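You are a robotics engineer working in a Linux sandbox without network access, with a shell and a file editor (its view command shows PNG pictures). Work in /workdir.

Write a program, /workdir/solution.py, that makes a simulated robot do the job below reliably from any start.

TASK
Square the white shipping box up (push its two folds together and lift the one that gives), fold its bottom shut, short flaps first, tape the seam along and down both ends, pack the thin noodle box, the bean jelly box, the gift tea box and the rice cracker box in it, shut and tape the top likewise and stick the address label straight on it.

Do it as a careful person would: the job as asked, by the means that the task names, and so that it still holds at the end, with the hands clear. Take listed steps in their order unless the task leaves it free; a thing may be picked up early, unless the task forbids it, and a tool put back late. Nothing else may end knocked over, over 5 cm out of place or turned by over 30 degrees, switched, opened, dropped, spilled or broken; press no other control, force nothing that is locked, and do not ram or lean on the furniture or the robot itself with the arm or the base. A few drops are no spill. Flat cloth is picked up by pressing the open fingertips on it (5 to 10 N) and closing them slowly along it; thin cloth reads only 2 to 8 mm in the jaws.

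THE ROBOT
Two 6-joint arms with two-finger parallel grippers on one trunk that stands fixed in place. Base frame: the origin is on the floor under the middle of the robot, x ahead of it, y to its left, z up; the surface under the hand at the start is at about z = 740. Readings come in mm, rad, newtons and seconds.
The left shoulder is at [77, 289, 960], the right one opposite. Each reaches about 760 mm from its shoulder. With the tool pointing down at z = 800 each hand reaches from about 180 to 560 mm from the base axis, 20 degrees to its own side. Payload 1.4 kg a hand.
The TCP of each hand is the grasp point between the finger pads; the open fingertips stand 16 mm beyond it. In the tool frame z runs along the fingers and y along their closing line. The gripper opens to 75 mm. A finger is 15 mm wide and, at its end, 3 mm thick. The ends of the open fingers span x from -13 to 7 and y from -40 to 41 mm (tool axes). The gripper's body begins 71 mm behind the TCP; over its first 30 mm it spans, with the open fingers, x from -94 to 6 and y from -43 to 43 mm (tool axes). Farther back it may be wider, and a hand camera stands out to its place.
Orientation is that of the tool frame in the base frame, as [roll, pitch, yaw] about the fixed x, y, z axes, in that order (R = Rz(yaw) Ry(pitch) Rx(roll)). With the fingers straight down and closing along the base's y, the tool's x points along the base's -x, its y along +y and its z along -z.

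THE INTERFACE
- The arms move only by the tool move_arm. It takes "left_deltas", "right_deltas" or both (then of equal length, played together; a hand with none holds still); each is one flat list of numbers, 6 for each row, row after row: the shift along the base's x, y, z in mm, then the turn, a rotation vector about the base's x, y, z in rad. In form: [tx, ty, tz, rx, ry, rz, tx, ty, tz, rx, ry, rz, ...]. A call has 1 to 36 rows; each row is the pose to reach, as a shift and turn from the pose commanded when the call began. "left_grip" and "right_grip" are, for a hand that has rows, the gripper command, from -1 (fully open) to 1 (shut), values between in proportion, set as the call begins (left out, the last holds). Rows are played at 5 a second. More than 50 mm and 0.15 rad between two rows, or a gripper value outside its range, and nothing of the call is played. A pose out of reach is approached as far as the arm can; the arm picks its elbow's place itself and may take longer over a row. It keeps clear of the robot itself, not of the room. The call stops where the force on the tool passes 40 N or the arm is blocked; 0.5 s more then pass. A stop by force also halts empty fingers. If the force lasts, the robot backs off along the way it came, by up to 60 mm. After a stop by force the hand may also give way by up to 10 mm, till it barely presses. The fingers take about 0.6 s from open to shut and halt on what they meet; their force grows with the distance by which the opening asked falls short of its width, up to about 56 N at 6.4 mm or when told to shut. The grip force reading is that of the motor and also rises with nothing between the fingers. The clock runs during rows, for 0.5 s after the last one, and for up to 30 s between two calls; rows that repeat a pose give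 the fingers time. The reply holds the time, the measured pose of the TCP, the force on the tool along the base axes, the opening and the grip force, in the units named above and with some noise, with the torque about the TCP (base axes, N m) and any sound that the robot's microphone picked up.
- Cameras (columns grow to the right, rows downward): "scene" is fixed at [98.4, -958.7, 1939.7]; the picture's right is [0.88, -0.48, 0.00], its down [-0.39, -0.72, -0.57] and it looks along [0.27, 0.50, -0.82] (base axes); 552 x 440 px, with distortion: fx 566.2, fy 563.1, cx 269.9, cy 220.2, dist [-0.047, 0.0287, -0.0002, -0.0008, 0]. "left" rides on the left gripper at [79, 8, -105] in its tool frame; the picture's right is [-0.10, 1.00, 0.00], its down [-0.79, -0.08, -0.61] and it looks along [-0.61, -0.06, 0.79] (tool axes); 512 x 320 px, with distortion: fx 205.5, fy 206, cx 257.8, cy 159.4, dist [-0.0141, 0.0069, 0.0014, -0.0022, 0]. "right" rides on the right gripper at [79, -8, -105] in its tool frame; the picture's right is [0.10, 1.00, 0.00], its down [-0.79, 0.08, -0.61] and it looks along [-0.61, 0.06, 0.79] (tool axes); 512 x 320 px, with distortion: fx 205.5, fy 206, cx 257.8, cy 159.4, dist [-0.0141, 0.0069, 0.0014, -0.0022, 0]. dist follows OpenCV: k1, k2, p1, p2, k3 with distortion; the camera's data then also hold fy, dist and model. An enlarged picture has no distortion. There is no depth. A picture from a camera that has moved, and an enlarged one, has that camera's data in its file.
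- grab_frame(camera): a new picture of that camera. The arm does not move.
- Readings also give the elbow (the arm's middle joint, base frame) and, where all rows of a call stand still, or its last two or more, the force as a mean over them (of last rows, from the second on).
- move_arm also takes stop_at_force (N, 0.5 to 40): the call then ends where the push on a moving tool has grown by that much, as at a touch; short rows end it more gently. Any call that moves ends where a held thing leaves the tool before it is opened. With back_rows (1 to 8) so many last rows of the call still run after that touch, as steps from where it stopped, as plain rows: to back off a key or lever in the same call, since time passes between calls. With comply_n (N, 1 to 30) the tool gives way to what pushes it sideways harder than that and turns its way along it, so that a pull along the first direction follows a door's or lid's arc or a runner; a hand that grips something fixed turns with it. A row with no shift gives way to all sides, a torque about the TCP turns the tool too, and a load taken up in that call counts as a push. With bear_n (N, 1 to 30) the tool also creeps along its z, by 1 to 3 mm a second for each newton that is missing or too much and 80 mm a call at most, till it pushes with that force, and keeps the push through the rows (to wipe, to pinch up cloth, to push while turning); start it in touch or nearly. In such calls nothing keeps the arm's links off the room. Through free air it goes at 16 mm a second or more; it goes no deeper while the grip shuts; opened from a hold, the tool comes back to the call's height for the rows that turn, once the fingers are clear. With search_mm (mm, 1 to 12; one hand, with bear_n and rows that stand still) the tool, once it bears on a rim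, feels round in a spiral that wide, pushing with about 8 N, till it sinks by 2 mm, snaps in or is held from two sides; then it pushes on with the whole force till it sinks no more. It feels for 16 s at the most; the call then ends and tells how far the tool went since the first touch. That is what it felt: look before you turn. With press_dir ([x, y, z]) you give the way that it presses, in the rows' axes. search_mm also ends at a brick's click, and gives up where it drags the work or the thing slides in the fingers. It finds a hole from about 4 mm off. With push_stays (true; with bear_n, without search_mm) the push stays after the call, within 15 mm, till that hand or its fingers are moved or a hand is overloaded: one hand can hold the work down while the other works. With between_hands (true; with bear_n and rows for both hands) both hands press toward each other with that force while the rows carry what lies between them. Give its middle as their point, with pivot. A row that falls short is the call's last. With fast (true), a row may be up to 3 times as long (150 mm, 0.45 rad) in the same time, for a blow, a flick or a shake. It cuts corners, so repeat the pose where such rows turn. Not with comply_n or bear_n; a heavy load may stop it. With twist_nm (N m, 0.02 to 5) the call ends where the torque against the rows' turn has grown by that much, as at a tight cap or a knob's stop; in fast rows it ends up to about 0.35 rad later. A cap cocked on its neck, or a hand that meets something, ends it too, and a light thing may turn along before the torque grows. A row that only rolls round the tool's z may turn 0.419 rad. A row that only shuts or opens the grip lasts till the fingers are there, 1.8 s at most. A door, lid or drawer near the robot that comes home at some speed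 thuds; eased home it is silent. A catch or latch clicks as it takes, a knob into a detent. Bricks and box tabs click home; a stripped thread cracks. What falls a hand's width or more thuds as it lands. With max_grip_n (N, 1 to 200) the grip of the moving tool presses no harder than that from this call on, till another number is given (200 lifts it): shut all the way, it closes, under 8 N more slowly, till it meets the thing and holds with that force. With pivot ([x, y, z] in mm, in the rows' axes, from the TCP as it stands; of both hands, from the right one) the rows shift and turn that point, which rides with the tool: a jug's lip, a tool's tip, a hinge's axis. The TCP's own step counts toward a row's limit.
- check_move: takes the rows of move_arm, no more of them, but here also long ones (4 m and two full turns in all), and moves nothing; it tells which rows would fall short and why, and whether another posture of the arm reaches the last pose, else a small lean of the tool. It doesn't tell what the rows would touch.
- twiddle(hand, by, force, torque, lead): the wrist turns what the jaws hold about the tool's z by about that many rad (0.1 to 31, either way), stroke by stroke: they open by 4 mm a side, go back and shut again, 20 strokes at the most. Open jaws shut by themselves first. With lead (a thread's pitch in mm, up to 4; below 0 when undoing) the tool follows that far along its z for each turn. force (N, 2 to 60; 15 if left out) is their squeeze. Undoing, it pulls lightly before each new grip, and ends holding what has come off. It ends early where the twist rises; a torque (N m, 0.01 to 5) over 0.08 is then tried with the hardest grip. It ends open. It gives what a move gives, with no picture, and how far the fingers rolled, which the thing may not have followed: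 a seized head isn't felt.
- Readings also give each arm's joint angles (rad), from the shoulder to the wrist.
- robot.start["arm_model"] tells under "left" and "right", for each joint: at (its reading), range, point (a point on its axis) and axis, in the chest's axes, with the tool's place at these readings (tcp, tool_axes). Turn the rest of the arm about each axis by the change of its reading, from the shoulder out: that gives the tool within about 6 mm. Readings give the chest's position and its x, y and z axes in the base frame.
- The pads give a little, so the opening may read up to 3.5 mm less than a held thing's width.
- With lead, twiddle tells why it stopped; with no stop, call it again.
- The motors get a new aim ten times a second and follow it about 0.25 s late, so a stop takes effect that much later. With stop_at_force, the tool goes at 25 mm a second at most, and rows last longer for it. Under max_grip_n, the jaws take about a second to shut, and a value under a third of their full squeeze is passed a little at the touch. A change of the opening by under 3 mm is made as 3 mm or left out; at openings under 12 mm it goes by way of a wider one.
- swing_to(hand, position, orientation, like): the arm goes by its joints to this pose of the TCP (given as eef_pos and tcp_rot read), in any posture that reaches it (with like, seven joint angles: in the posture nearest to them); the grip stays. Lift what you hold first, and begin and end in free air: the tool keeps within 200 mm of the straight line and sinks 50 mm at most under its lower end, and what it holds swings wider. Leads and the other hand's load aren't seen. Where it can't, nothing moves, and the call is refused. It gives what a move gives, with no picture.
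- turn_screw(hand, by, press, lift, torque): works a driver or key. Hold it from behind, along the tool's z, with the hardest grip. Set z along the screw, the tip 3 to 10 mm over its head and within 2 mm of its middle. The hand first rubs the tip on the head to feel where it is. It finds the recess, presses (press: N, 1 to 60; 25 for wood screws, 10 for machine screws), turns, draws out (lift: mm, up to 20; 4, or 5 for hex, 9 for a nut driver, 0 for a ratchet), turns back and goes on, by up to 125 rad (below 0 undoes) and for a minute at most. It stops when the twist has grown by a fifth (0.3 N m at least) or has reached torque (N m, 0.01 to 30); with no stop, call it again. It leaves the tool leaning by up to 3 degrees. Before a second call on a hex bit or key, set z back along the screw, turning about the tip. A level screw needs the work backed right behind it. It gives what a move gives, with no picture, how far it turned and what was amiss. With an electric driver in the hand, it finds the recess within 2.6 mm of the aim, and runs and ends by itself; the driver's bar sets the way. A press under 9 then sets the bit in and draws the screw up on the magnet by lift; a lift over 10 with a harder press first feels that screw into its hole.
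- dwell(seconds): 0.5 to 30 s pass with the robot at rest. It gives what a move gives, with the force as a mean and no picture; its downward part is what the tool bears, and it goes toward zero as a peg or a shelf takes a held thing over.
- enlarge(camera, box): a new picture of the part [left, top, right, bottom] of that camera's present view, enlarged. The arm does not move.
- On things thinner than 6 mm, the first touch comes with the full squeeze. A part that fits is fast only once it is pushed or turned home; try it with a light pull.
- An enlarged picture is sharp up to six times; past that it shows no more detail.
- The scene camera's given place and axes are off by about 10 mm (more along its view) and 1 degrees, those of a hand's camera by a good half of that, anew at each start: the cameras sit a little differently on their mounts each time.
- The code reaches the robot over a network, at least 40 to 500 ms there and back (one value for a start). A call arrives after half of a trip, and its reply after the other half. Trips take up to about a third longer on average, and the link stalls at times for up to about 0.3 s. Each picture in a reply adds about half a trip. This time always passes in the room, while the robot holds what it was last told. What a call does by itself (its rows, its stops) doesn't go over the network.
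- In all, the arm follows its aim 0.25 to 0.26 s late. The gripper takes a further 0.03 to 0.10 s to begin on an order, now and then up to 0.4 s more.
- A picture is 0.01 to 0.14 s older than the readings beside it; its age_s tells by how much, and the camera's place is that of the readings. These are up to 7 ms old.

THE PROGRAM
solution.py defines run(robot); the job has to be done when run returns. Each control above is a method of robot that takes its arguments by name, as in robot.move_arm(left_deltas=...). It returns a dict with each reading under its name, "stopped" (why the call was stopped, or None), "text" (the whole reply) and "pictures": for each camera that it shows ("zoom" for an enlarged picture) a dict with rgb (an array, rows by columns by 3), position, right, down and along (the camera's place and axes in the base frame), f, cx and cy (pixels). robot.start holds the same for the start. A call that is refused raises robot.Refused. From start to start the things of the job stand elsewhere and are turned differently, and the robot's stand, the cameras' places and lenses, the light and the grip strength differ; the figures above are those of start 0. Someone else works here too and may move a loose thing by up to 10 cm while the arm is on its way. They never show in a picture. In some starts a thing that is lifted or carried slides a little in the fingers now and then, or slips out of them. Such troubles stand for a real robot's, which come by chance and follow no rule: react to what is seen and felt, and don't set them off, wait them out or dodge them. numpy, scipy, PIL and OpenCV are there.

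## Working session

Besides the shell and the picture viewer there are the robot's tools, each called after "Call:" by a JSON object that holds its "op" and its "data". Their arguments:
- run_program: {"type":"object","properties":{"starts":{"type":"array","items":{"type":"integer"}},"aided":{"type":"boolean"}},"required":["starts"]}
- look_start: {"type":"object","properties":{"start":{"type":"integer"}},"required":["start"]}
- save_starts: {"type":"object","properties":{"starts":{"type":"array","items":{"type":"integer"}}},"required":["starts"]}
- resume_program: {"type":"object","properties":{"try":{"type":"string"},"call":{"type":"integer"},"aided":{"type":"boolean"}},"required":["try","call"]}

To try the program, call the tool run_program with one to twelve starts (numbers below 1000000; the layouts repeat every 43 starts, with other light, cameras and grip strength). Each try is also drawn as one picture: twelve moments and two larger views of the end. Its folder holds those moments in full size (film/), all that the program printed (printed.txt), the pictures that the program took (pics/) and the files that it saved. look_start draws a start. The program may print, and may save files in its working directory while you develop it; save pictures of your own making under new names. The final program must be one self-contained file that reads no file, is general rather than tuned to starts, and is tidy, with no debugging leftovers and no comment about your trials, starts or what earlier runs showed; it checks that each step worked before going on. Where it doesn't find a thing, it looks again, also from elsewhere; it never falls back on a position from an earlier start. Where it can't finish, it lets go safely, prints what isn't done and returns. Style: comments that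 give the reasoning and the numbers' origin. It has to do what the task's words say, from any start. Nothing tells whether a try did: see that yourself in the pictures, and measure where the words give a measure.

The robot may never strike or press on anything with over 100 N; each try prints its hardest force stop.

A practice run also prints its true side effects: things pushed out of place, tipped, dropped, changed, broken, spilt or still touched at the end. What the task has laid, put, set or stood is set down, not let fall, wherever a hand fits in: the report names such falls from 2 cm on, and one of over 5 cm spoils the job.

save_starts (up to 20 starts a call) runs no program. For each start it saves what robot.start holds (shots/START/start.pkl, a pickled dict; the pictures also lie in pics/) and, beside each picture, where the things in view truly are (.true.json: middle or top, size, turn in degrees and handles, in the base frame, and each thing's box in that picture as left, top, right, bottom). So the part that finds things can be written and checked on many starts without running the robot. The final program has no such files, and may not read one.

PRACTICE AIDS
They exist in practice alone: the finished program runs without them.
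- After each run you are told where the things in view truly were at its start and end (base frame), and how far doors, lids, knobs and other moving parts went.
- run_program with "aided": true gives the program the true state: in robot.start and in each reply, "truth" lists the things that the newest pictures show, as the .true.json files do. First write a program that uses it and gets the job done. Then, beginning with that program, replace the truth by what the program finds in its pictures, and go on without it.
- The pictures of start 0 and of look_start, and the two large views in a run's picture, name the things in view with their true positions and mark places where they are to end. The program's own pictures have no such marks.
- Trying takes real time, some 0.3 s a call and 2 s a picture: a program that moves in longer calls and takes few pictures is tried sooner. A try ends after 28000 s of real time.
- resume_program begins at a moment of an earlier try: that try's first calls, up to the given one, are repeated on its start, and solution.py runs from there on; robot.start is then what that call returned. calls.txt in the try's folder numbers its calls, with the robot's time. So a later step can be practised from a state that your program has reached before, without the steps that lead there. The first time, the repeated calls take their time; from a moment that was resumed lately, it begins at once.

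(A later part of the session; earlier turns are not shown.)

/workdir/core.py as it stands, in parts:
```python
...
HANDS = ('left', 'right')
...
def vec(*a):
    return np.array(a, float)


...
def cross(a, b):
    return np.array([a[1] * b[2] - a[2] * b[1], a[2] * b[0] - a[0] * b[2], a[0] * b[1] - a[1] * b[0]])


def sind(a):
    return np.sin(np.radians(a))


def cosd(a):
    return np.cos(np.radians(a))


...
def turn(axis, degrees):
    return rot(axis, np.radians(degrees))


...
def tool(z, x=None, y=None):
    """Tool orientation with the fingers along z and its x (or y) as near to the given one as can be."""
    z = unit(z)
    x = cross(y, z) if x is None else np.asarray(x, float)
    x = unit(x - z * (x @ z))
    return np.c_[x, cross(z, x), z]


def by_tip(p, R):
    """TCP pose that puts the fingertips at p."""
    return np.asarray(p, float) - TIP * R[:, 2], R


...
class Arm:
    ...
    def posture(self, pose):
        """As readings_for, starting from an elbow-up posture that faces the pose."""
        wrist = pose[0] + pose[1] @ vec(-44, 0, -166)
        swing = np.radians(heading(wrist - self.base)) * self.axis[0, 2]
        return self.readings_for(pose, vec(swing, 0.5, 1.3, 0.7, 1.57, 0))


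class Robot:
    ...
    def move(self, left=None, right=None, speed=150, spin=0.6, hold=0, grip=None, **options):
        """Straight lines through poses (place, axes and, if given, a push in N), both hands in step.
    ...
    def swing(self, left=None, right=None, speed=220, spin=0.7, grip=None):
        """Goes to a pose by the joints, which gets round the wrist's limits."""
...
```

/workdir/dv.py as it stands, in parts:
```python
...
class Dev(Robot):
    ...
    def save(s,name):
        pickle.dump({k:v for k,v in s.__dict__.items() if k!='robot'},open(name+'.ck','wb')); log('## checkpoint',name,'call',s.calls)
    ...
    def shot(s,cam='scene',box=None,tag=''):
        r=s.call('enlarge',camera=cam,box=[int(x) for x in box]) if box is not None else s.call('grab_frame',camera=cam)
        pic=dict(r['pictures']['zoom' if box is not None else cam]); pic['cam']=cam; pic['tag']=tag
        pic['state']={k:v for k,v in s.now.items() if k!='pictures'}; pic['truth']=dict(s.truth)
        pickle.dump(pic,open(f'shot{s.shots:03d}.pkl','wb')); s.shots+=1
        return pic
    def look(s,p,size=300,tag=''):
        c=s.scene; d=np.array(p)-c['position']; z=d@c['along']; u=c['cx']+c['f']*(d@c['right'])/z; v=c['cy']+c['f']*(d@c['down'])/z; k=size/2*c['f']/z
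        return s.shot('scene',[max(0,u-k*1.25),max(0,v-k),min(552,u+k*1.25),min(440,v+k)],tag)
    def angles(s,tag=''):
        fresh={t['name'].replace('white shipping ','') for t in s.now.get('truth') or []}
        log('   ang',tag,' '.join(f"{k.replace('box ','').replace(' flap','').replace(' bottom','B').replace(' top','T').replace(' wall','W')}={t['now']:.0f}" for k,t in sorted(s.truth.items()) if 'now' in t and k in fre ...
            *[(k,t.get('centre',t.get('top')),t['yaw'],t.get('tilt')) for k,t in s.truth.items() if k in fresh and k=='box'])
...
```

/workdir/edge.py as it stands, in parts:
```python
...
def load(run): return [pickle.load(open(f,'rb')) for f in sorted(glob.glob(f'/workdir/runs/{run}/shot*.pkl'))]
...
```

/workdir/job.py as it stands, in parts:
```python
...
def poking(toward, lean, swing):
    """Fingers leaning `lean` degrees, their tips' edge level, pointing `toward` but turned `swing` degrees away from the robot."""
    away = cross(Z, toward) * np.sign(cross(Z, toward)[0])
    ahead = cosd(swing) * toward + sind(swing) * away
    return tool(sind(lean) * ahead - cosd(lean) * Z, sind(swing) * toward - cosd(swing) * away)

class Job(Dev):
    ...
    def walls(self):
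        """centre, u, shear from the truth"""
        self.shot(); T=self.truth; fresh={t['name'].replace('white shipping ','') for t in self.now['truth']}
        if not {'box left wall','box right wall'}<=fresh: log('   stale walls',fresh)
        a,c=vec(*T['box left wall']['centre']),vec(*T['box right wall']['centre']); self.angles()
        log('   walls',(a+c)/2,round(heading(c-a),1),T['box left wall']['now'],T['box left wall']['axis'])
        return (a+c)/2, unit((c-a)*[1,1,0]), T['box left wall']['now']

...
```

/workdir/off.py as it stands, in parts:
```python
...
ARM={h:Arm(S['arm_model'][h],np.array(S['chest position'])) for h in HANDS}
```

```bash
cd /workdir && cat dv.py job.py solution.py r.sh off.py
```

```text
"""development wrapper: logging, shots, checkpoints, truth"""
from core import *
import pickle, os, glob
np.set_printoptions(precision=1,suppress=True,linewidth=220)
_log=[None]
def log(*a):
    if _log[0] is None: _log[0]=open('log.txt','a')
    print(*a,file=_log[0],flush=True)
class Dev(Robot):
    def __init__(s,robot,state=None):
        s.shots=0
        if state is None:
            s.calls=0; s.truth={}; Robot.__init__(s,robot); s.see(robot.start); s.scene=robot.start['pictures']['scene']
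        else:
            s.__dict__.update(pickle.load(open(state,'rb'))); s.robot=robot; s.shots=0
            s.__dict__.setdefault('push',{h:np.zeros(3) for h in HANDS})
            for a in s.arm.values(): a.__dict__.setdefault('load',(0.,np.zeros(3))); a.__dict__.setdefault('works_at',TIP*Z)
    def see(s,r):
        for t in r.get('truth') or []: s.truth[t['name'].replace('white shipping ','')]=t
    def call(s,name,**a):
        r=Robot.call(s,name,**a); s.calls+=1; s.see(r); return r
    def save(s,name):
        pickle.dump({k:v for k,v in s.__dict__.items() if k!='robot'},open(name+'.ck','wb')); log('## checkpoint',name,'call',s.calls)
    def play(s,tracks,grip=None,**o):
        why=Robot.play(s,tracks,grip,**o)
        if why: log('   !',why[:170])
        if why and not o: raise Trouble(why)
        return why
    def rep(s,tag='',hs=HANDS):
        for h in ([hs] if isinstance(hs,str) else hs):
            p,R=s.pose(h); g,G=s.goal(h)
            log(f"{tag} t={s.now['clock']} {h[0]} tip={s.tip(h)} e={p-g} er={np.degrees(logm(R@G.T))} F={s.force(h)} g={s.gap(h)}")
    def shot(s,cam='scene',box=None,tag=''):
        r=s.call('enlarge',camera=cam,box=[int(x) for x in box]) if box is not None else s.call('grab_frame',camera=cam)
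        pic=dict(r['pictures']['zoom' if box is not None else cam]); pic['cam']=cam; pic['tag']=tag
        pic['state']={k:v for k,v in s.now.items() if k!='pictures'}; pic['truth']=dict(s.truth)
        pickle.dump(pic,open(f'shot{s.shots:03d}.pkl','wb')); s.shots+=1
        return pic
    def look(s,p,size=300,tag=''):
        c=s.scene; d=np.array(p)-c['position']; z=d@c['along']; u=c['cx']+c['f']*(d@c['right'])/z; v=c['cy']+c['f']*(d@c['down'])/z; k=size/2*c['f']/z
        return s.shot('scene',[max(0,u-k*1.25),max(0,v-k),min(552,u+k*1.25),min(440,v+k)],tag)
    def angles(s,tag=''):
        fresh={t['name'].replace('white shipping ','') for t in s.now.get('truth') or []}
        log('   ang',tag,' '.join(f"{k.replace('box ','').replace(' flap','').replace(' bottom','B').replace(' top','T').replace(' wall','W')}={t['now']:.0f}" for k,t in sorted(s.truth.items()) if 'now' in t and k in fresh),
            *[(k,t.get('centre',t.get('top')),t['yaw'],t.get('tilt')) for k,t in s.truth.items() if k in fresh and k=='box'])
    def load_cal(s,n):
        for h,e in pickle.load(open(f'/workdir/cal{n}.pkl','rb')).items(): s.arm[h].error=e
from dv import *
LONG, WIDE, HIGH, FLAP, CARD = 240.0, 170.0, 101.0, 86.0, 3.5

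def leaning(u, along, out):
    """Fingers down, their flat faces square to u, leaning toward u by `along` and away from the robot by `out` degrees."""
    v = cross(Z, u)
    return turn(v, -along) @ turn(u, out) @ tool(-Z, -v)

def poking(toward, lean, swing):
    """Fingers leaning `lean` degrees, their tips' edge level, pointing `toward` but turned `swing` degrees away from the robot."""
    away = cross(Z, toward) * np.sign(cross(Z, toward)[0])
    ahead = cosd(swing) * toward + sind(swing) * away
    return tool(sind(lean) * ahead - cosd(lean) * Z, sind(swing) * toward - cosd(swing) * away)

class Job(Dev):
    def flat(self):
        T={t['name'].replace('white shipping ',''):t for t in self.now['truth']}; P=[]
        for k,at in (('box',0),('box left wall',-35),('box back wall',170),('box right wall',205)):
            if k in T: P.append((at,vec(*T[k]['centre'][:2],TABLE)))
        if 'box inside' in T: u=turn(Z,T['box inside']['yaw'])[:,0]
        elif 'box' in T: u=turn(Z,T['box']['yaw'])[:,0]
        else: u=cross(Z,unit(vec(*[T[k] for k in T if 'wall' in k][0]['axis'])*[1,1,0]))
        return np.mean([p-at*u for at,p in P],0),u
    def shear(self):
        T={t['name'].replace('white shipping ',''):t for t in self.now['truth']}
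        for k in ('box left wall','box right wall'):
            if k in T: return T[k]['now']
        return round(180-T['box back wall']['now'],1) if 'box back wall' in T else -1
    def walls(self):
        """centre, u, shear from the truth"""
        self.shot(); T=self.truth; fresh={t['name'].replace('white shipping ','') for t in self.now['truth']}
        if not {'box left wall','box right wall'}<=fresh: log('   stale walls',fresh)
        a,c=vec(*T['box left wall']['centre']),vec(*T['box right wall']['centre']); self.angles()
        log('   walls',(a+c)/2,round(heading(c-a),1),T['box left wall']['now'],T['box left wall']['axis'])
        return (a+c)/2, unit((c-a)*[1,1,0]), T['box left wall']['now']

    def slide(self, to, yaw):
        for _ in range(3):
            O, u = self.flat()
            if np.linalg.norm(O - to) < 8 and abs(heading(u) - yaw) < 3:
                break
            at = lambda O, u, up, push: (*by_tip(O + 85 * u + (13 + up) * Z, leaning(u, 0, 0) @ turn(Z, 90)), push)
            u2 = turn(Z, yaw)[:, 0]
            drag = 2.5 * unit(to - O)
            self.swing(right=at(O, u, 70, 0)[:2], grip={'right': -1})
            self.move(right=[at(O, u, 10, 0 * Z), at(O, u, -2, -4 * Z)], speed=60); self.rep('pressed','right')
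            self.move(right=[at(O, u, -2, drag - 4 * Z), at(to, u2, -2, drag - 4 * Z)], speed=60); self.rep('dragged','right'); self.shot(); log('slid', self.flat()[0] - O, to - O, heading(self.flat()[1]) - yaw)
            self.move(right=[at(to, u2, 0, 0 * Z), at(to, u2, 60, 0 * Z)], speed=60)
            self.shot(); log('slid', self.flat()[0] - to, heading(self.flat()[1]) - yaw)

    def square(self):
        O, u = self.flat()
        v = cross(Z, u)

        def stop(lean, swing, shift=0.0, up=0.0, push=0.0):
            R = poking(u, lean, swing)
            return (*by_tip(O + (shift - LONG / 2 - 3) * u + up * Z, R), push * u - ((2 + push / 5) * Z if up <= 0 else 0))

        def fold(angle, lean, swing, shift=0.0, off=0.0, push=0.0, up=0.0):
            steep = np.interp(angle, [2, 70, 90, 110], [1, 35, 60, 75])
            out = cosd(steep) * u + sind(steep) * Z
            corner = O + (shift + LONG / 2 + WIDE * cosd(angle) + 3) * u + (2.5 + WIDE * sind(angle) + up) * Z
            return (*by_tip(corner + off * out, poking(-u, lean, swing)), -push * out)

        first = self.choose('left', lambda a, o: [stop(a, o, -10, 60), stop(a, o, 15)], [(30, 0), (32, 25), (32, 45), (38, 25), (38, 45)])
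        shift, last = 0, 0
        lean = self.choose('right', lambda a, o: [fold(2, a, o, 0, 12), fold(50, a, o, shift / 3), fold(90, a, o, shift), fold(140, a, o, shift)],
                           [(20, 0), (24, 30), (28, 50), (34, 60), (40, 65)])
        log('first',first,'shift',shift,last,'lean',lean)
        self.swing(left=stop(*first, -10, 90), right=fold(2, *lean, off=9, up=90), grip={'left': 1, 'right': 1})
        span = lambda: np.linalg.norm(self.tip('right') - self.tip('left'))
        for higher in (8.6, 7.8, 9.2, 8.4):
            self.move(left=stop(*first, -10, 20), right=fold(2, *lean, off=9, up=12))
            self.move(left=stop(*first, -10, -1), right=fold(2, *lean, off=9, up=-13), speed=40); self.rep('down')
            hinge = self.tip('right')[2] + higher
            up = hinge - TABLE - 8.4
            for _ in range(8):
                self.move(right=fold(2, *lean, off=6, up=up), speed=40)
                miss = hinge - self.tip('right')[2]
                if abs(miss) < 0.5:
                    break
                up += 0.8 * miss
            log('hinge',hinge,_,miss,up)
            self.move(left=stop(*first, 14, -1), speed=20); self.rep('touch')
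            O = O + 5 * u
            self.move(left=stop(*first, 0, -1, 5), right=fold(2, *lean, push=5, up=up))
            self.move(left=stop(*first, 0, -1, 11), right=fold(5, *lean, push=11), hold=1)
            flat = span(); gave = 0
            if flat > 390:
                self.move(left=[stop(*first, 0, -1, p) for p in (22, 22, 22, 11, 11)],
                          right=[fold(a, *lean, push=p) for a, p in ((7, 22), (17, 22), (17, 22), (20, 11), (36, 11))], speed=50, hold=1)
                gave = flat - span()
            self.shot(); log('push',self.shear(),flat,gave); self.rep('')
            if 10 < gave < 35:
                break
            self.move(left=stop(*first, 0, -2, 3), right=fold(20, *lean, push=3), speed=60)
            self.move(left=stop(*first, -8, 30), right=fold(15, *lean, off=30), speed=40)
            self.shot(); O, u = self.flat()
        else:
            raise Trouble('the carton does not open')
        self.move(left=stop(*first, 0, -2, 5), right=[fold(a, *lean, push=6) for a in (45, 58, 70, 82)], speed=70)
        shift = 0
        self.move(left=stop(*first, 0, -1, 1), right=fold(93, *lean, push=9)); self.rep('90')
        self.move(left=[stop(*first, -12, 15), stop(*first, -45, 90), stop(*first, -160, 170)]); self.walls(); self.save('sq90')
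        top = 144
        self.move(right=[fold(a, *lean, shift, push=np.interp(a, [100, 125], [8, 5])) for a in np.linspace(100, top, 5)], speed=60, hold=2); self.rep('top','right'); self.walls()
        self.move(right=[fold(a, *lean, shift, off=(top - a) / 3.5, push=max(0, (a - 100) / 10)) for a in np.linspace(top - 10, 82, 6)], speed=80)
        self.move(right=fold(82, *lean, shift, off=35))
        return self.walls()

    def tumble(self, c, u, pinch, high, low, to):
        """pinch: (v, z) on the end walls; high/low: heights of the pinch; to: where the pinch ends."""
        v = cross(Z, u)
        mid = c * [1, 1, 0] + pinch[0] * v + (TABLE + pinch[1]) * Z
        end = to * [1, 1, 0] + (TABLE + low) * Z
        side = {'left': -1, 'right': 1}

        def at(h, p, along, out, off=0.0, push=0.0):
            return (*by_tip(p + side[h] * (LONG / 2 + 2 + off) * u, leaning(u, -side[h] * along, out)), -side[h] * push * u)

        lean = {h: self.choose(h, lambda a, o: [at(h, mid + 100 * Z, a, o, 25), at(h, mid, a, o), at(h, end + 15 * Z, a, o, 25)],
                               [(a, o) for o in (0, 15, 30) for a in (38, 48)]) for h in HANDS}
        log('lean',lean)
        both = lambda *args, **kw: {h: [at(h, p, *lean[h], **kw) for p in args] for h in HANDS}
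        self.swing(**{h: w[0] for h, w in both(mid + 170 * Z, off=35).items()})
        self.move(**both(mid, off=15))
        self.move(**both(mid, off=-6), speed=30); self.rep('touch')
        self.move(**both(mid, push=7)); self.rep('pinch')
        top = end + (high - low) * Z
        self.move(**both(mid + (top - mid) * 0.5, push=7), speed=70); self.walls()
        self.move(**both(top, push=7), speed=60, hold=3); self.rep('top'); self.walls()
        self.move(**both(end, push=7), speed=30); self.walls()
        self.move(**both(end, off=0)); self.move(**both(end, off=30), speed=60); self.walls()
import sys; sys.path.insert(0,'/workdir')
from job import *
def run(robot):
    b=Job(robot,'/workdir/runs/035_start0/up.ck')
    c=vec(386.5,-262,740); u=turn(Z,-94)[:,0]; v=cross(Z,u); th=75.7
    n=sind(th)*u-cosd(th)*v
    def on(side,phi,R,r=66,off=0,push=0):
        inward=-side*n; d=sind(phi)*inward+cosd(phi)*Z; out=-cosd(phi)*inward+sind(phi)*Z
        return (*by_tip(c+side*120*u+184*Z+r*d+(5+off)*out,R),-push*out)
    RL=poking(u,50,10); RR=poking(-u,30,0)
    print(b.room('left',[on(-1,p,RL,off=o) for p,o in ((0,30),(0,0),(90,0))]),b.room('right',[on(1,p,RR,off=o) for p,o in ((0,30),(0,0),(90,0))]))
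    b.move(left=on(-1,0,RL,off=30),right=on(1,0,RR,off=30))
    def rep(tag): b.shot(); b.angles(tag); b.rep('')
    b.move(left=[on(-1,p,RL) for p in (0,15,30,45)],right=[on(1,p,RR) for p in (0,15,30,45)],speed=50); rep('45')
    b.move(left=[on(-1,p,RL,push=1.5) for p in (60,75,88)],right=[on(1,p,RR,push=1.5) for p in (60,75,88)],speed=50); rep('88')
    b.move(left=[on(-1,p,RL) for p in (70,50,30)]+[on(-1,0,RL,off=90)],speed=70); rep('left off')
    RV=poking(-u,8,0)
    b.move(right=[on(1,p,R,push=2) for p,R in ((100,poking(-u,15,0)),(120,RV),(140,RV))],speed=50); rep('140')
    b.move(right=[on(1,p,RV) for p in (120,100,80,60)],speed=60); rep('back'); b.shot('right')
#!/bin/bash
# last run's log and montage
cd /workdir; d=$(ls -d runs/* | tail -1); cat $d/log.txt | cut -c1-${W:-220}; rm -f v/a.png; python3 mont.py - "${1:--}" ${2:-4} ${3:-400} 2>/dev/null
"""offline arms for reach checks"""
from core import *
import pickle
np.set_printoptions(precision=2,suppress=True,linewidth=200)
S=pickle.load(open('/workdir/shots/0/start.pkl','rb'))
ARM={h:Arm(S['arm_model'][h],np.array(S['chest position'])) for h in HANDS}
```

```bash
cd /workdir && cat runs/035_start0/solution.py && cat runs/013_start0/solution.py && cat runs/014_start0/solution.py && cat layouts.py mont.py
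```

```text
import sys; sys.path.insert(0,'/workdir')
from job import *
def run(robot):
    b=Job(robot,'/workdir/runs/033_start0/sq90.ck')
    u=turn(Z,-95.4)[:,0]; v=cross(Z,u); O=vec(375,-251,740)
    def fold(angle, off=0.0, push=0.0):
        steep = np.interp(angle, [2, 70, 90, 110], [1, 35, 60, 75]); out = cosd(steep) * u + sind(steep) * Z
        corner = O + (LONG / 2 + WIDE * cosd(angle) + 3) * u + (2.5 + WIDE * sind(angle)) * Z
        return (*by_tip(corner + off * out, poking(-u, 20, 0)), -push * out)
    b.move(right=[fold(a,push=7) for a in (105,120,134)],speed=60)
    b.call('dwell',seconds=14)
    b.move(right=[fold(a,push=p) for a,p in ((120,4),(105,2),(92,0))]+[fold(85,off=25)],speed=60)
    c,u,a=b.walls(); v=cross(Z,u); O=vec(*b.truth['box']['centre'][:2],740); b.save('squared')
    side={'left':-1,'right':1}
    def at(h,z,off=0,push=0,up=0,th=90):
        R=poking(-side[h]*u,38,0 if h=='left' else 20)
        return (*by_tip(O-33*v+(z+up)*Z+(side[h]*(LONG/2+4+off)+z*cosd(th))*u,R),-side[h]*push*u)
    both=lambda **k: dict(left=at('left',35,**k),right=at('right',35,**k))
    b.swing(**{h:p[:2] for h,p in both(off=50,up=150,th=a).items()})
    b.move(**both(off=10,th=a)); b.settle(**{h:p[:2] for h,p in both(off=10,th=a).items()}); b.move(**both(off=-6,th=a),speed=30); b.move(**both(push=8))
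    def rep(tag):
        b.shot(); t=b.truth['box']; log(tag,b.now['clock'],b.shear(),t['centre'],t['tilt'],b.tip('left'),b.tip('right'))
    rep('pinch')
    for up in (40,75,110,148):
        b.move(**both(push=8,up=up),speed=60); rep(up)
    b.call('dwell',seconds=2); rep('hang')
    b.move(**both(push=8,up=133),speed=30); rep('down')
    b.move(**both(up=133)); b.move(**both(up=133,off=30),speed=60); rep('free'); b.walls(); b.save('up')
import sys; sys.path.insert(0,'/workdir')
from dv import *
A=18; GX=-58
def gunpose(c,s,lean):
    gx=-cosd(lean)*Z-sind(lean)*s; gz=cross(-Z,s); gy=cross(gz,gx)
    R=tool(sind(A)*gx-cosd(A)*gz,x=gx)
    return c+(GX-141.5)*gx+32.5*gy,R
def run(robot):
    b=Dev(robot); b.load_cal(0); t=b.truth['box']; Rb=turn(Z,t['yaw']); u,v=Rb[:,0],Rb[:,1]
    O=vec(*t['centre'][:2],740)
    g=dict(centre=[460,-657,769],yaw=2)
    G=turn(Z,g['yaw']); c=vec(*g['centre']); p=c+G@vec(GX,-18,0)
    R=turn(Z,6)@tool(sind(A)*G[:,0]-cosd(A)*Z,x=G[:,0])
    log(b.arm['right'].posture((p,R)), b.arm['right'].readings_for((p,R),vec(-1,.8,1.3,.7,1.57,2)), b.arm['right'].readings_for((p,R),vec(-1,.8,1.3,.7,1.57,-2)))
    b.swing(right=(p+90*Z,R),grip={'right':-0.7})
    b.move(right=(p+40*Z,R)); b.settle(right=(p+40*Z,R)); b.move(right=(p+2*Z,R),speed=50); b.rep('at','right'); b.shot('right')
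    b.grip('right',1,6); b.rep('gripped','right'); b.look(c,400); log(b.truth.get('blue tape gun'))
    b.move(right=(p+120*Z,R),speed=80,hold=3); b.rep('lifted','right'); b.look(c+120*Z,400); log(b.truth.get('blue tape gun'))
    b.swing(right=gunpose(O+300*u+80*v+150*Z,u,0)); b.rep('work','right'); b.shot(); b.look(O+300*u+80*v+200*Z,450); log(b.truth.get('blue tape gun')); b.shot('right')
    b.save('gun')
import sys; sys.path.insert(0,'/workdir')
from dv import *
A=18; GX=-53
GT=np.c_[vec(cosd(A),0,sind(A)),vec(0,-1,0),vec(sind(A),0,-cosd(A))]   # gun axes in tool axes
ROLLER=GT@vec(141.5-GX,-32.5,0)
def gunpose(c,s,lean,F=np.zeros(3)):
    gx=-cosd(lean)*Z-sind(lean)*s; gz=cross(-Z,s); gy=cross(gz,gx)
    R=np.c_[gx,gy,gz]@GT.T
    return c-R@ROLLER,R,F
def run(robot):
    b=Dev(robot,'/workdir/runs/013_start0/gun.ck'); t=b.truth['box']; Rb=turn(Z,t['yaw']); u,v=Rb[:,0],Rb[:,1]
    O=vec(*t['centre'][:2],740); a=b.arm['right']; a.load=(4.7,GT@vec(80,15,0)); a.works_at=ROLLER
    def rep(tag,look=True):
        p,R=b.pose('right'); d=Rb.T@(p+R@ROLLER-O); log(tag,'roller',d,'F',b.force('right'),b.now['right_ft_torque'],'g',b.gap('right'),[l for l in b.now['text'].split('\n') if 'sound' in l.lower() or 'hear' in l.lower()])
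        if look: b.look(p+R@ROLLER+30*u,260,tag)
    RL=tool(sind(30)*u+0.3*v-cosd(30)*Z,-u)
    b.swing(left=by_tip(O-100*u+70*v+100*Z,RL),grip={'left':1})
    b.move(left=(*by_tip(O-100*u+70*v+9*Z,RL),-8*Z),right=gunpose(O+270*u+20*v+60*Z,u,0)); b.rep('pin'); rep('above')
    b.move(right=gunpose(O+270*u+20*v+26*Z,u,0),speed=30); rep('touch')
    b.move(right=gunpose(O+270*u+20*v+25*Z,u,0,-6*Z),speed=30); rep('press')
    b.move(right=gunpose(O+200*u+20*v+25*Z,u,0,-6*Z),speed=40); rep('70')
    b.move(right=gunpose(O+100*u+20*v+25*Z,u,0,-6*Z),speed=40); rep('170'); b.save('laid')
    for lean in (25,45,55,65):
        b.move(right=gunpose(O+100*u+20*v+25*Z,u,lean,-6*Z),speed=80); rep(f'lean{lean}'); b.rep('','right')
    b.move(right=gunpose(O+70*u+20*v+60*Z,u,60),speed=40); rep('off')
    b.move(right=gunpose(O+20*u+20*v+150*Z,u,0),speed=80); rep('away'); b.shot(); b.look(O+180*u,260)
import json,glob,numpy as np
from core import *
def things(n):
    T={}
    for f in glob.glob(f'/workdir/shots/{n}/pics/*.true.json'):
        for t in json.load(open(f))['things']: T[t['name'].replace('white shipping ','')]=t
    return T
def frame(T):
    if 'box' in T: return vec(*T['box']['centre'][:2],740),T['box']['yaw']
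    t=T['box front bottom flap']; a=-vec(*t['axis']); yaw=heading(a); v=cross(Z,unit(a)); return vec(*t['pivot'][:2],740)+50.5*v,yaw
def corners(c,size,yaw):
    R=turn(Z,yaw); return np.array([vec(*c[:2],740)+R@vec(a*size[0]/2,b*size[1]/2,0) for a,b in [(s,t) for s in (-1,1) for t in np.linspace(-1,1,9)]+[(t,s) for s in (-1,1) for t in np.linspace(-1,1,9)]])
if __name__=='__main__':
  for n in range(20):
    T=things(n)
    try: O,yaw=frame(T)
    except KeyError: print(n,'none',list(T)[:3]); continue
    R=turn(Z,yaw); s=f'{n:2d} O={O[:2].round()} yaw={yaw:.0f} A_r={np.linalg.norm((O-120*R[:,0])[:2]-[60,300]):.0f} '
    if 'address label' in T:
        l=T['address label']; T['feeder']=dict(centre=vec(*l['centre'])+turn(Z,l['yaw'])@vec(0,26,0),size=(120,118,75),yaw=l['yaw'])
    for k in ('feeder','thin noodle box','bean jelly box','gift tea box','rice cracker box'):
        if k not in T: s+=f' {k[:6]}=?'; continue
        P=(corners(T[k]['centre'],T[k]['size'],T[k]['yaw'])-O)@R; m=abs(P[:,1])<145
        if m.any() and -120-P[m,0].max()<150: i=np.argmax(np.where(m,P[:,0],-1e9)); s+=f" {k[:6]}: gap {-120-P[i,0]:.0f} v={P[i,1]:.0f};"
    print(s)
import sys,glob,pickle,cv2,numpy as np
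run=sorted(glob.glob('/workdir/runs/*'))[-1] if len(sys.argv)<2 or sys.argv[1]=='-' else glob.glob('/workdir/runs/'+sys.argv[1]+'*')[0]
f=sorted(glob.glob(run+'/shot*.pkl'))
idx=list(range(len(f))) if len(sys.argv)<3 or sys.argv[2]=='-' else eval('list('+sys.argv[2]+')')
cols=int(sys.argv[3]) if len(sys.argv)>3 else 3
W=int(sys.argv[4]) if len(sys.argv)>4 else 500; Hh=int(W*0.78)
ims=[]
for i in idx:
    if i>=len(f): continue
    p=pickle.load(open(f[i],'rb')); im=np.ascontiguousarray(p['rgb'][...,::-1])
    k=min(W/im.shape[1],Hh/im.shape[0]); im=cv2.resize(im,None,fx=k,fy=k,interpolation=cv2.INTER_AREA if k<1 else cv2.INTER_CUBIC)
    c=np.zeros((Hh,W,3),np.uint8); c[:im.shape[0],:im.shape[1]]=im[:Hh,:W]
    cv2.putText(c,f"{i} {p['cam'][0]} {p['tag']}",(3,14),0,0.5,(0,255,255),1); ims.append(c)
while len(ims)%cols: ims.append(ims[0]*0)
cv2.imwrite('/workdir/v/a.png',np.vstack([np.hstack(ims[i:i+cols]) for i in range(0,len(ims),cols)])); print(run,len(f))
```

View /workdir/start0/pics/000_scene.png

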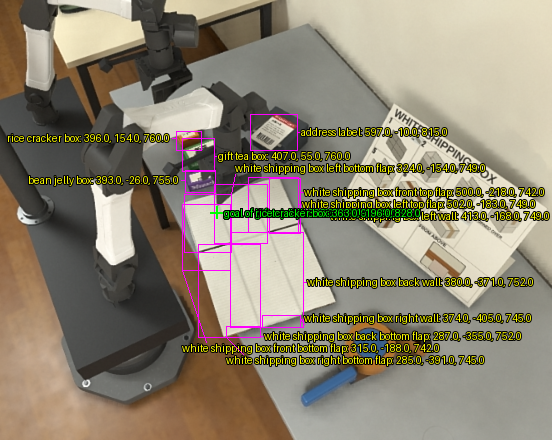

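```bash
cd /workdir && cat > t2.py <<'E'
from off import *
from job import *
class B(Robot):
    def __init__(s): s.arm=ARM
b=B()
for h,e in pickle.load(open('cal0.pkl','rb')).items(): ARM[h].error=e
c=vec(386.5,-262,740); u=turn(Z,-94)[:,0]; v=cross(Z,u); th=75.7
n=sind(th)*u-cosd(th)*v
def on(side,phi,R,r=66,off=0,push=0):
    inward=-side*n; d=sind(phi)*inward+cosd(phi)*Z; out=-cosd(phi)*inward+sind(phi)*Z
    return (*by_tip(c+side*120*u+184*Z+r*d+(5+off)*out,R),-push*out)
for a,s in ((30,0),(30,20),(30,40),(20,40),(20,70),(40,20)):
    R=poking(-u,a,s); print('R',a,s,[round(b.arm['right'].posture(on(1,p,R,off=o))[1],2) for p,o in ((0,30),(0,0),(90,0),(140,0))])
for a,s in ((50,10),(40,10),(40,25),(30,25),(35,35)):
    R=poking(u,a,s); print('L',a,s,[round(b.arm['left'].posture(on(-1,p,R,off=o))[1],2) for p,o in ((0,30),(0,0),(90,0),(140,0))])
for a in (0,10,20):
  for x in (u,-u,-v):
    R=tool(-Z*cosd(a)+sind(a)*v,x); print('V',a,x,[round(b.arm['right'].posture(on(s,p,R,off=o))[1],2) for s in (1,-1) for p,o in ((45,20),(90,0),(140,0))])
print(ARM['right'].range)
E
python3 t2.py
```

```text
R 30 0 [np.float64(-0.2), np.float64(-0.14), np.float64(0.22), np.float64(0.38)]
R 30 20 [np.float64(0.03), np.float64(0.09), np.float64(0.47), np.float64(0.63)]
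R 30 40 [np.float64(0.27), np.float64(0.33), np.float64(0.7), np.float64(0.87)]
R 20 40 [np.float64(0.21), np.float64(0.25), np.float64(0.57), np.float64(0.76)]
R 20 70 [np.float64(0.41), np.float64(0.44), np.float64(0.74), np.float64(0.92)]
R 40 20 [np.float64(-0.02), np.float64(0.07), np.float64(0.49), np.float64(0.63)]
L 50 10 [np.float64(0.93), np.float64(0.97), np.float64(0.97), np.float64(1.0)]
L 40 10 [np.float64(0.63), np.float64(0.63), np.float64(0.82), np.float64(1.03)]
L 40 25 [np.float64(0.86), np.float64(0.85), np.float64(0.76), np.float64(0.79)]
L 30 25 [np.float64(0.49), np.float64(0.45), np.float64(0.6), np.float64(0.81)]
L 35 35 [np.float64(0.76), np.float64(0.71), np.float64(0.6), np.float64(0.63)]
V 0 [-0.1 -1.   0. ] [np.float64(0.12), np.float64(0.34), np.float64(0.55), np.float64(0.06), np.float64(0.33), np.float64(0.52)]
V 0 [ 0.1  1.  -0. ] [np.float64(0.11), np.float64(0.34), np.float64(0.55), np.float64(0.11), np.float64(0.23), np.float64(0.17)]
V 0 [-1.   0.1 -0. ] [np.float64(0.06), np.float64(0.29), np.float64(0.49), np.float64(0.02), np.float64(0.31), np.float64(0.49)]
V 10 [-0.1 -1.   0. ] [np.float64(0.33), np.float64(0.56), np.float64(0.61), np.float64(0.27), np.float64(0.53), np.float64(0.72)]
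V 10 [ 0.1  1.  -0. ] [np.float64(0.32), np.float64(0.56), np.float64(0.65), np.float64(0.1), np.float64(0.2), np.float64(0.14)]
V 10 [-1.   0.1 -0. ] [np.float64(0.28), np.float64(0.51), np.float64(0.71), np.float64(0.24), np.float64(0.5), np.float64(0.69)]
V 20 [-0.1 -1.   0. ] [np.float64(0.54), np.float64(0.68), np.float64(0.62), np.float64(0.47), np.float64(0.72), np.float64(0.92)]
V 20 [ 0.1  1.  -0. ] [np.float64(0.53), np.float64(0.6), np.float64(0.67), np.float64(0.07), np.float64(0.18), np.float64(0.12)]
V 20 [-1.   0.1 -0. ] [np.float64(0.49), np.float64(0.72), np.float64(0.94), np.float64(0.44), np.float64(0.7), np.float64(0.89)]
[[-2.6  3. ]
 [-1.5  2.1]
 [ 0.   3.1]
 [-1.5  1.5]
 [ 0.   3.1]
 [-2.1  2.1]]
```

```bash
cd /workdir && cat > solution.py <<'E'
import sys; sys.path.insert(0,'/workdir')
from job import *
def run(robot):
    b=Job(robot,'/workdir/runs/035_start0/up.ck')
    c=vec(386.5,-262,740); u=turn(Z,-94)[:,0]; v=cross(Z,u); th=75.7
    side={'left':-1,'right':1}; out={'left':15,'right':22}
    def at(h,inward,up,lean):
        s=side[h]; R=tool(-Z-s*np.tan(np.radians(lean))*u+np.tan(np.radians(out[h]))*v,s*u)
        return by_tip(c+s*(120-inward)*u+(184+up)*Z,R)
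    def both(*ws): return {h:[at(h,*w) for w in ws] for h in HANDS}
    def rep(tag): b.shot(); b.angles(tag); b.rep('')
    b.swing(**{h:w[0] for h,w in both((-60,65,30)).items()})
    b.move(**both((-20,60,30),(25,50,30)),speed=60); rep('45')
    b.move(**both((48,25,25),(55,5,22)),speed=50); rep('90'); b.look(c+184*Z,400)
    b.move(**both((50,-20,15),(42,-40,12)),speed=40); rep('135'); b.look(c+184*Z,400)
    b.move(**both((50,-20,15),(55,10,22),(50,60,25)),speed=50); rep('back')
    b.move(**both((-40,110,35)),speed=100); b.walls(); b.look(c+184*Z,400); b.save('short')
E
cat > t2.py <<'E'
from off import *
from job import *
for h,e in pickle.load(open('cal0.pkl','rb')).items(): ARM[h].error=e
c=vec(386.5,-262,740); u=turn(Z,-94)[:,0]; v=cross(Z,u); th=75.7
side={'left':-1,'right':1}; out={'left':15,'right':22}
def at(h,inward,up,lean):
        s=side[h]; R=tool(-Z-s*np.tan(np.radians(lean))*u+np.tan(np.radians(out[h]))*v,s*u)
        return by_tip(c+s*(120-inward)*u+(184+up)*Z,R)
for h in HANDS: print([float(round(ARM[h].posture(at(h,*w))[1],2)) for w in ((-60,65,30),(25,50,30),(55,5,22),(42,-40,12),(50,60,25),(-40,110,35))])
E
python3 t2.py
```

```text
[0.6, 0.39, -0.16, -0.2, -0.21, 0.47]
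[-0.16, 0.17, 0.41, 0.48, 0.35, -0.18]
```

```bash
cd /workdir && cat > top.py <<'E'
import pickle,cv2,numpy as np,sys
def topview(pic,z=740,x=(100,900),y=(-900,500),s=3.3):
    xs=np.arange(x[1],x[0],-s); ys=np.arange(y[1],y[0],-s)
    Yy,Xx=np.meshgrid(ys,xs); P=np.dstack([Xx,Yy,Xx*0+z])-np.array(pic['position'])
    d=P@np.array(pic['along']); a=P@np.array(pic['right'])/d; b=P@np.array(pic['down'])/d
    k=pic.get('dist')
    if k is not None: r=a*a+b*b; f=1+k[0]*r+k[1]*r*r; a,b=a*f,b*f
    return cv2.remap(np.ascontiguousarray(pic['rgb'][...,::-1]),(pic['cx']+pic['f']*a).astype('f'),(pic['cy']+pic.get('fy',pic['f'])*b).astype('f'),cv2.INTER_LINEAR)
if __name__=='__main__':
    ims=[]
    for n in range(20):
        S=pickle.load(open(f'shots/{n}/start.pkl','rb')); im=topview(S['pictures']['scene'],s=3.5)
        for (x,y) in ((380,-200),(380,0),(380,-400)): cv2.drawMarker(im,(int((500-y)/3.5),int((900-x)/3.5)),(0,0,255),0,8)
        cv2.putText(im,str(n),(3,16),0,0.6,(0,255,255),2); ims.append(im)
    cv2.imwrite('v/a.png',np.vstack([np.hstack(ims[i:i+4]) for i in range(0,20,4)]))
E
python3 top.py; python3 layouts.py
```

```text
 0 O=[ 407. -203.] yaw=-99 A_r=531  feeder: gap 70 v=137; bean j: gap 31 v=-106; gift t: gap 102 v=-86;
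 1 O=[440. -65.] yaw=-90 A_r=452  feeder: gap 35 v=102; gift t: gap 34 v=-15;
 2 O=[ 353. -236.] yaw=-79 A_r=498  bean j: gap 103 v=135;
 3 O=[ 363. -130.] yaw=-87 A_r=429  feeder: gap 42 v=138; bean j: gap 49 v=-107;
 4 O=[ 461. -236.] yaw=-78 A_r=563  gift t: gap 33 v=102; rice c: gap 54 v=-28;
 5 O=[ 431. -212.] yaw=-92 A_r=542  bean j: gap 42 v=38;
 6 O=[ 429. -125.] yaw=-85 A_r=471  feeder: gap 41 v=139; bean j: gap 46 v=96; gift t: gap 132 v=-44;
 7 O=[ 457. -307.] yaw=-68 A_r=608  bean j: gap 75 v=57;
 8 O=[ 447. -252.] yaw=-108 A_r=610  bean j: gap 47 v=-130; gift t: gap 111 v=-138;
 9 O=[ 408. -275.] yaw=-59 A_r=553  bean j: gap 52 v=139; gift t: gap 138 v=144;
10 O=[ 349. -160.] yaw=-60 A_r=423  bean j: gap 11 v=134; gift t: gap 140 v=42;
11 O=[ 307. -112.] yaw=-90 A_r=382  bean j: gap 18 v=56; gift t: gap 83 v=-26;
12 O=[ 405. -116.] yaw=-90 A_r=455  feeder: gap 24 v=73; bean j: gap 22 v=-129; gift t: gap 137 v=-37;
13 O=[ 394. -205.] yaw=-109 A_r=541  feeder: gap 88 v=49; bean j: gap 41 v=-122; gift t: gap 99 v=-136;
14 O=[ 472. -244.] yaw=-72 A_r=571  bean j: gap 72 v=87; gift t: gap 119 v=119;
15 O=[ 366. -122.] yaw=-72 A_r=409  bean j: gap 46 v=132;
16 O=[476. -47.] yaw=-89 A_r=472  feeder: gap 34 v=141; bean j: gap 46 v=94; gift t: gap 107 v=53;
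17 O=[ 440. -165.] yaw=-90 A_r=513  feeder: gap 35 v=102; bean j: gap 43 v=-119; gift t: gap 115 v=-21;
18 O=[419. -82.] yaw=-101 A_r=464  feeder: gap 36 v=81; bean j: gap 46 v=16;
19 O=[ 493. -170.] yaw=-84 A_r=547  feeder: gap 15 v=143; bean j: gap 45 v=49; gift t: gap 150 v=-144;
```

View /workdir/v/a.png

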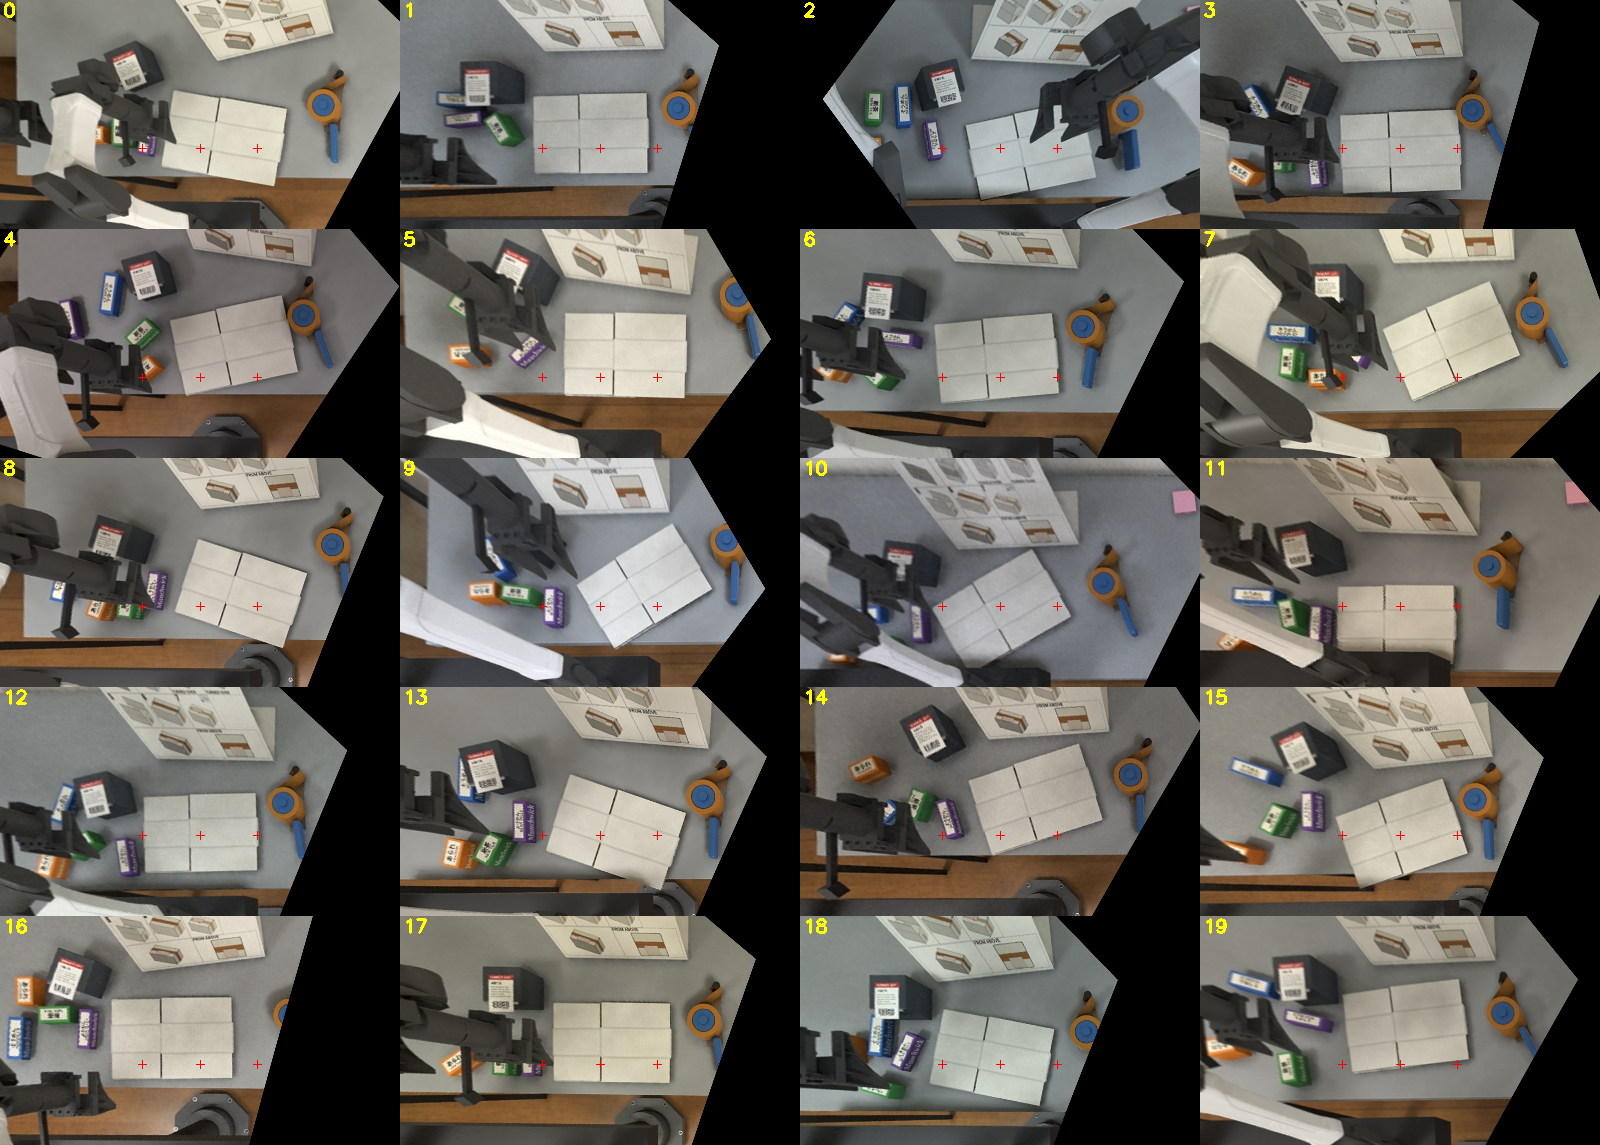

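```bash
cd /workdir && cat > solution.py <<'E'
import sys; sys.path.insert(0,'/workdir')
from job import *
c=vec(386.5,-262,740); u=turn(Z,-94)[:,0]; v=cross(Z,u); th=75.7
side={'left':-1,'right':1}; out={'left':22,'right':28}; lean={'left':33,'right':18}
def at(h,inward,up):
    s=side[h]; R=tool(-Z-s*np.tan(np.radians(lean[h]))*u+np.tan(np.radians(out[h]))*v,s*u)
    return by_tip(c+s*(120-inward)*u+(184+up)*Z+10*v,R)
def run(robot):
    b=Job(robot,'/workdir/runs/035_start0/up.ck')
    def both(*ws): return {h:[at(h,*w) for w in ws] for h in HANDS}
    def rep(tag): b.shot(); b.angles(tag); b.rep('')
    b.swing(**{h:w[0] for h,w in both((-60,60)).items()})
    b.move(**both((-20,58),(25,50)),speed=60); rep('45')
    b.move(**both((48,25),(55,5)),speed=50); rep('90'); b.look(c+184*Z,400)
    b.move(**both((50,-20),(42,-40)),speed=40); rep('135'); b.look(c+184*Z,400)
    b.move(**both((50,-20),(55,10),(50,55)),speed=50); rep('back')
    b.move(**both((-40,70)),speed=100); b.walls(); b.look(c+184*Z,400); b.save('short')
E
cat > t2.py <<'E'
from off import *
from solution import *
for h,e in pickle.load(open('cal0.pkl','rb')).items(): ARM[h].error=e
for h in HANDS: print([float(round(ARM[h].posture(at(h,*w))[1],2)) for w in ((-60,60),(25,50),(55,5),(42,-40),(50,55),(-40,70))])
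E
python3 t2.py
```

```text
[0.82, 0.69, 0.79, 1.01, 0.49, 0.75]
[0.03, 0.35, 0.47, 0.42, 0.45, 0.1]
```

Call:
{"op": "resume_program", "data": {"try": "035_start0", "call": 58, "aided": true}}

```text
start 0: the program ran to its end; ended at 117 s after 14 calls; force stops 0; side effects: none; picture: runs/037_start0/film.png
truly, at the start (base frame, mm): white shipping box middle [407.0, -203.0, 742.0], turned -99.0 degrees; thin noodle box middle [559.0, 148.0, 754.0], turned -15.0 degrees; white shipping box inside top [363.0, -196.0, 828.0], turned -99.0 degrees; bean jelly box middle [393.0, -26.0, 755.0], turned -8.0 degrees; gift tea box middle [407.0, 55.0, 760.0], turned -1.0 degrees; rice cracker box middle [396.0, 154.0, 760.0], turned -90.0 degrees; address label middle [597.0, -10.0, 815.0], turned -67.0 degrees; white shipping box left bottom flap middle [324.0, -154.0, 749.0], turned to 0.0 degrees (shut 90.0, open 0.0); white shipping box front bottom flap middle [315.0, -188.0, 742.0], turned to 0.0 degrees (shut 90.0, open 0.0); white shipping box left wall middle [413.0, -168.0, 749.0], turned to 2.0 degrees (shut 90.0, open 0.0); white shipping box back bottom flap middle [287.0, -355.0, 752.0], turned to 0.0 degrees (shut 90.0, open 0.0); white shipping box back wall middle [380.0, -371.0, 752.0], turned to 178.0 degrees (shut 90.0, open 0.0); white shipping box left top flap middle [502.0, -183.0, 749.0], turned to 0.0 degrees (shut 90.0, open 0.0); white shipping box front top flap middle [500.0, -218.0, 742.0], turned to 0.0 degrees (shut 90.0, open 0.0); white shipping box right bottom flap middle [285.0, -391.0, 745.0], turned to -0.0 degrees (shut 90.0, open 0.0); white shipping box right wall middle [374.0, -405.0, 745.0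], turned to 2.0 degrees (shut 90.0, open 0.0)
truly, at the end (base frame, mm): white shipping box middle [287.0, -263.0, 876.0], turned -94.0 degrees; thin noodle box middle [559.0, 148.0, 754.0], turned -15.0 degrees; bean jelly box middle [393.0, -26.0, 755.0], turned -8.0 degrees; gift tea box middle [407.0, 55.0, 760.0], turned -1.0 degrees; rice cracker box middle [396.0, 154.0, 760.0], turned -90.0 degrees; address label middle [597.0, -10.0, 815.0], turned -67.0 degrees; white shipping box right bottom flap middle [369.0, -376.0, 961.0], turned to 28.8 degrees (shut 90.0, open 0.0); white shipping box left bottom flap middle [380.0, -163.0, 965.0], turned to 14.1 degrees (shut 90.0, open 0.0); white shipping box right wall middle [366.0, -396.0, 876.0], turned to 85.9 degrees (shut 90.0, open 0.0); white shipping box left wall middle [381.0, -153.0, 876.0], turned to 85.9 degrees (shut 90.0, open 0.0); white shipping box back bottom flap middle [461.0, -286.0, 970.0], turned to -1.5 degrees (shut 90.0, open 0.0); white shipping box front bottom flap middle [286.0, -263.0, 970.0], turned to -1.4 degrees (shut 90.0, open 0.0); white shipping box back wall middle [460.0, -286.0, 876.0], turned to 94.1 degrees (shut 90.0, open 0.0); white shipping box right top flap middle [366.0, -396.0, 787.0], turned to -0.0 degrees (shut 90.0, open 0.0); white shipping box left top flap middle [381.0, -154.0, 787.0], turned to 1.3 degrees (shut 90.0, open 0.0); white shipping box back top flap middle [460.0, -286.0, 783.0], turned to -0.5 degrees (shut 90.0, open 0.0)
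truly, parts that move: white shipping box left bottom flap turns from 90 (shut) to 0 (open) degrees: 0 at the start, 0 to 30.4 on the way, 14.1 at the end; white shipping box front bottom flap turns from 90 (shut) to 0 (open) degrees: 0 at the start, -3.6 to 0.1 on the way, -1.4 at the end; white shipping box left wall turns from 90 (shut) to 0 (open) degrees: 2 at the start, 2 to 85.9 on the way, 85.9 at the end; white shipping box back bottom flap turns from 90 (shut) to 0 (open) degrees: 0 at the start, -6.1 to 0 on the way, -1.5 at the end; white shipping box back wall turns from 90 (shut) to 0 (open) degrees: 178 at the start, 94.1 to 178 on the way, 94.1 at the end; white shipping box left top flap turns from 90 (shut) to 0 (open) degrees: 0 at the start, 0 to 1.3 on the way, 1.3 at the end; white shipping box front top flap turns from 90 (shut) to 0 (open) degrees: 0 at the start, 0 to 0 on the way, 0 at the end; white shipping box right bottom flap turns from 90 (shut) to 0 (open) degrees: -0 at the start, -0 to 55.9 on the way, 28.8 at the end
```

```bash
cd /workdir && ./r.sh - 4 400
```

```text
   ang 45 backB=-2 backT=1 backW=102 frontB=-1 leftB=16 leftT=1 leftW=78 rightB=18 rightT=-0 rightW=78 ('box', [309.0, -234.0, 876.0], -96.0, 90)
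 t=105.6 l tip=[ 409.5 -149.6  979.7] e=[ 6.1 17.7  6.1] er=[ 2.1 -0.5  1.7] F=[-3.3  8.7 -0.8] g=0.0
 t=105.6 r tip=[ 394.9 -376.5  979.4] e=[  4.8 -18.    5.5] er=[-3.4 -1.1 -2.2] F=[ 4.1 -4.8  3.9] g=0.0
   ang 90 backB=-6 backW=102 frontB=-4 leftB=27 leftT=1 leftW=78 rightB=36 rightT=-0 rightW=78 ('box', [311.0, -234.0, 876.0], -96.0, 90)
 t=108.1 l tip=[ 433.  -162.4  955.4] e=[30.2 34.2 26.4] er=[ 3.1 -4.8  5.5] F=[1.6 6.8 5.4] g=0.0
 t=108.1 r tip=[ 406.9 -367.7  956.1] e=[ 13.6 -37.6  26.7] er=[-7.7 -5.3 -5.6] F=[-2.2 -7.3  8.5] g=0.0
   ang 135 backB=-5 backT=13 backW=96 frontB=-2 leftB=30 leftT=1 leftW=84 rightB=56 rightT=-0 rightW=84 ('box', [324.0, -253.0, 876.0], -96.0, 91)
 t=110.8 l tip=[ 454.7 -161.   931.7] e=[49.9 23.3 46.7] er=[-0.7 -9.   7.1] F=[5.4 3.3 8. ] g=0.0
 t=110.8 r tip=[ 431.9 -374.9  938.6] e=[ 38.1 -32.2  53.1] er=[ -7.6 -12.2  -3.7] F=[-4.8 -2.4  9.5] g=0.0
   ang back backB=-2 backW=94 frontB=-1 leftB=24 leftT=1 leftW=86 rightB=47 rightT=-0 rightW=86 ('box', [287.0, -263.0, 876.0], -94.0, 90)
 t=114.4 l tip=[ 410.6 -179.1  984.1] e=[ 8.7 13.2  5.3] er=[ 1.8 -1.4  1.6] F=[-0.9  4.4 -1.4] g=0.0
 t=114.4 r tip=[ 393.8 -345.6  979.6] e=[  2.1 -12.2   0.8] er=[-2.5 -0.4 -2. ] F=[-1.3 -2.  -0.8] g=0.0
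   ang  backB=-2 backW=94 frontB=-1 leftB=14 leftT=1 leftW=86 rightB=29 rightT=-0 rightW=86 ('box', [287.0, -263.0, 876.0], -94.0, 90)
   walls [ 373.5 -274.5  876. ] -93.5 85.9 [0.0, 0.0, 1.0]
## checkpoint short call 72
/workdir/runs/037_start0 8
```

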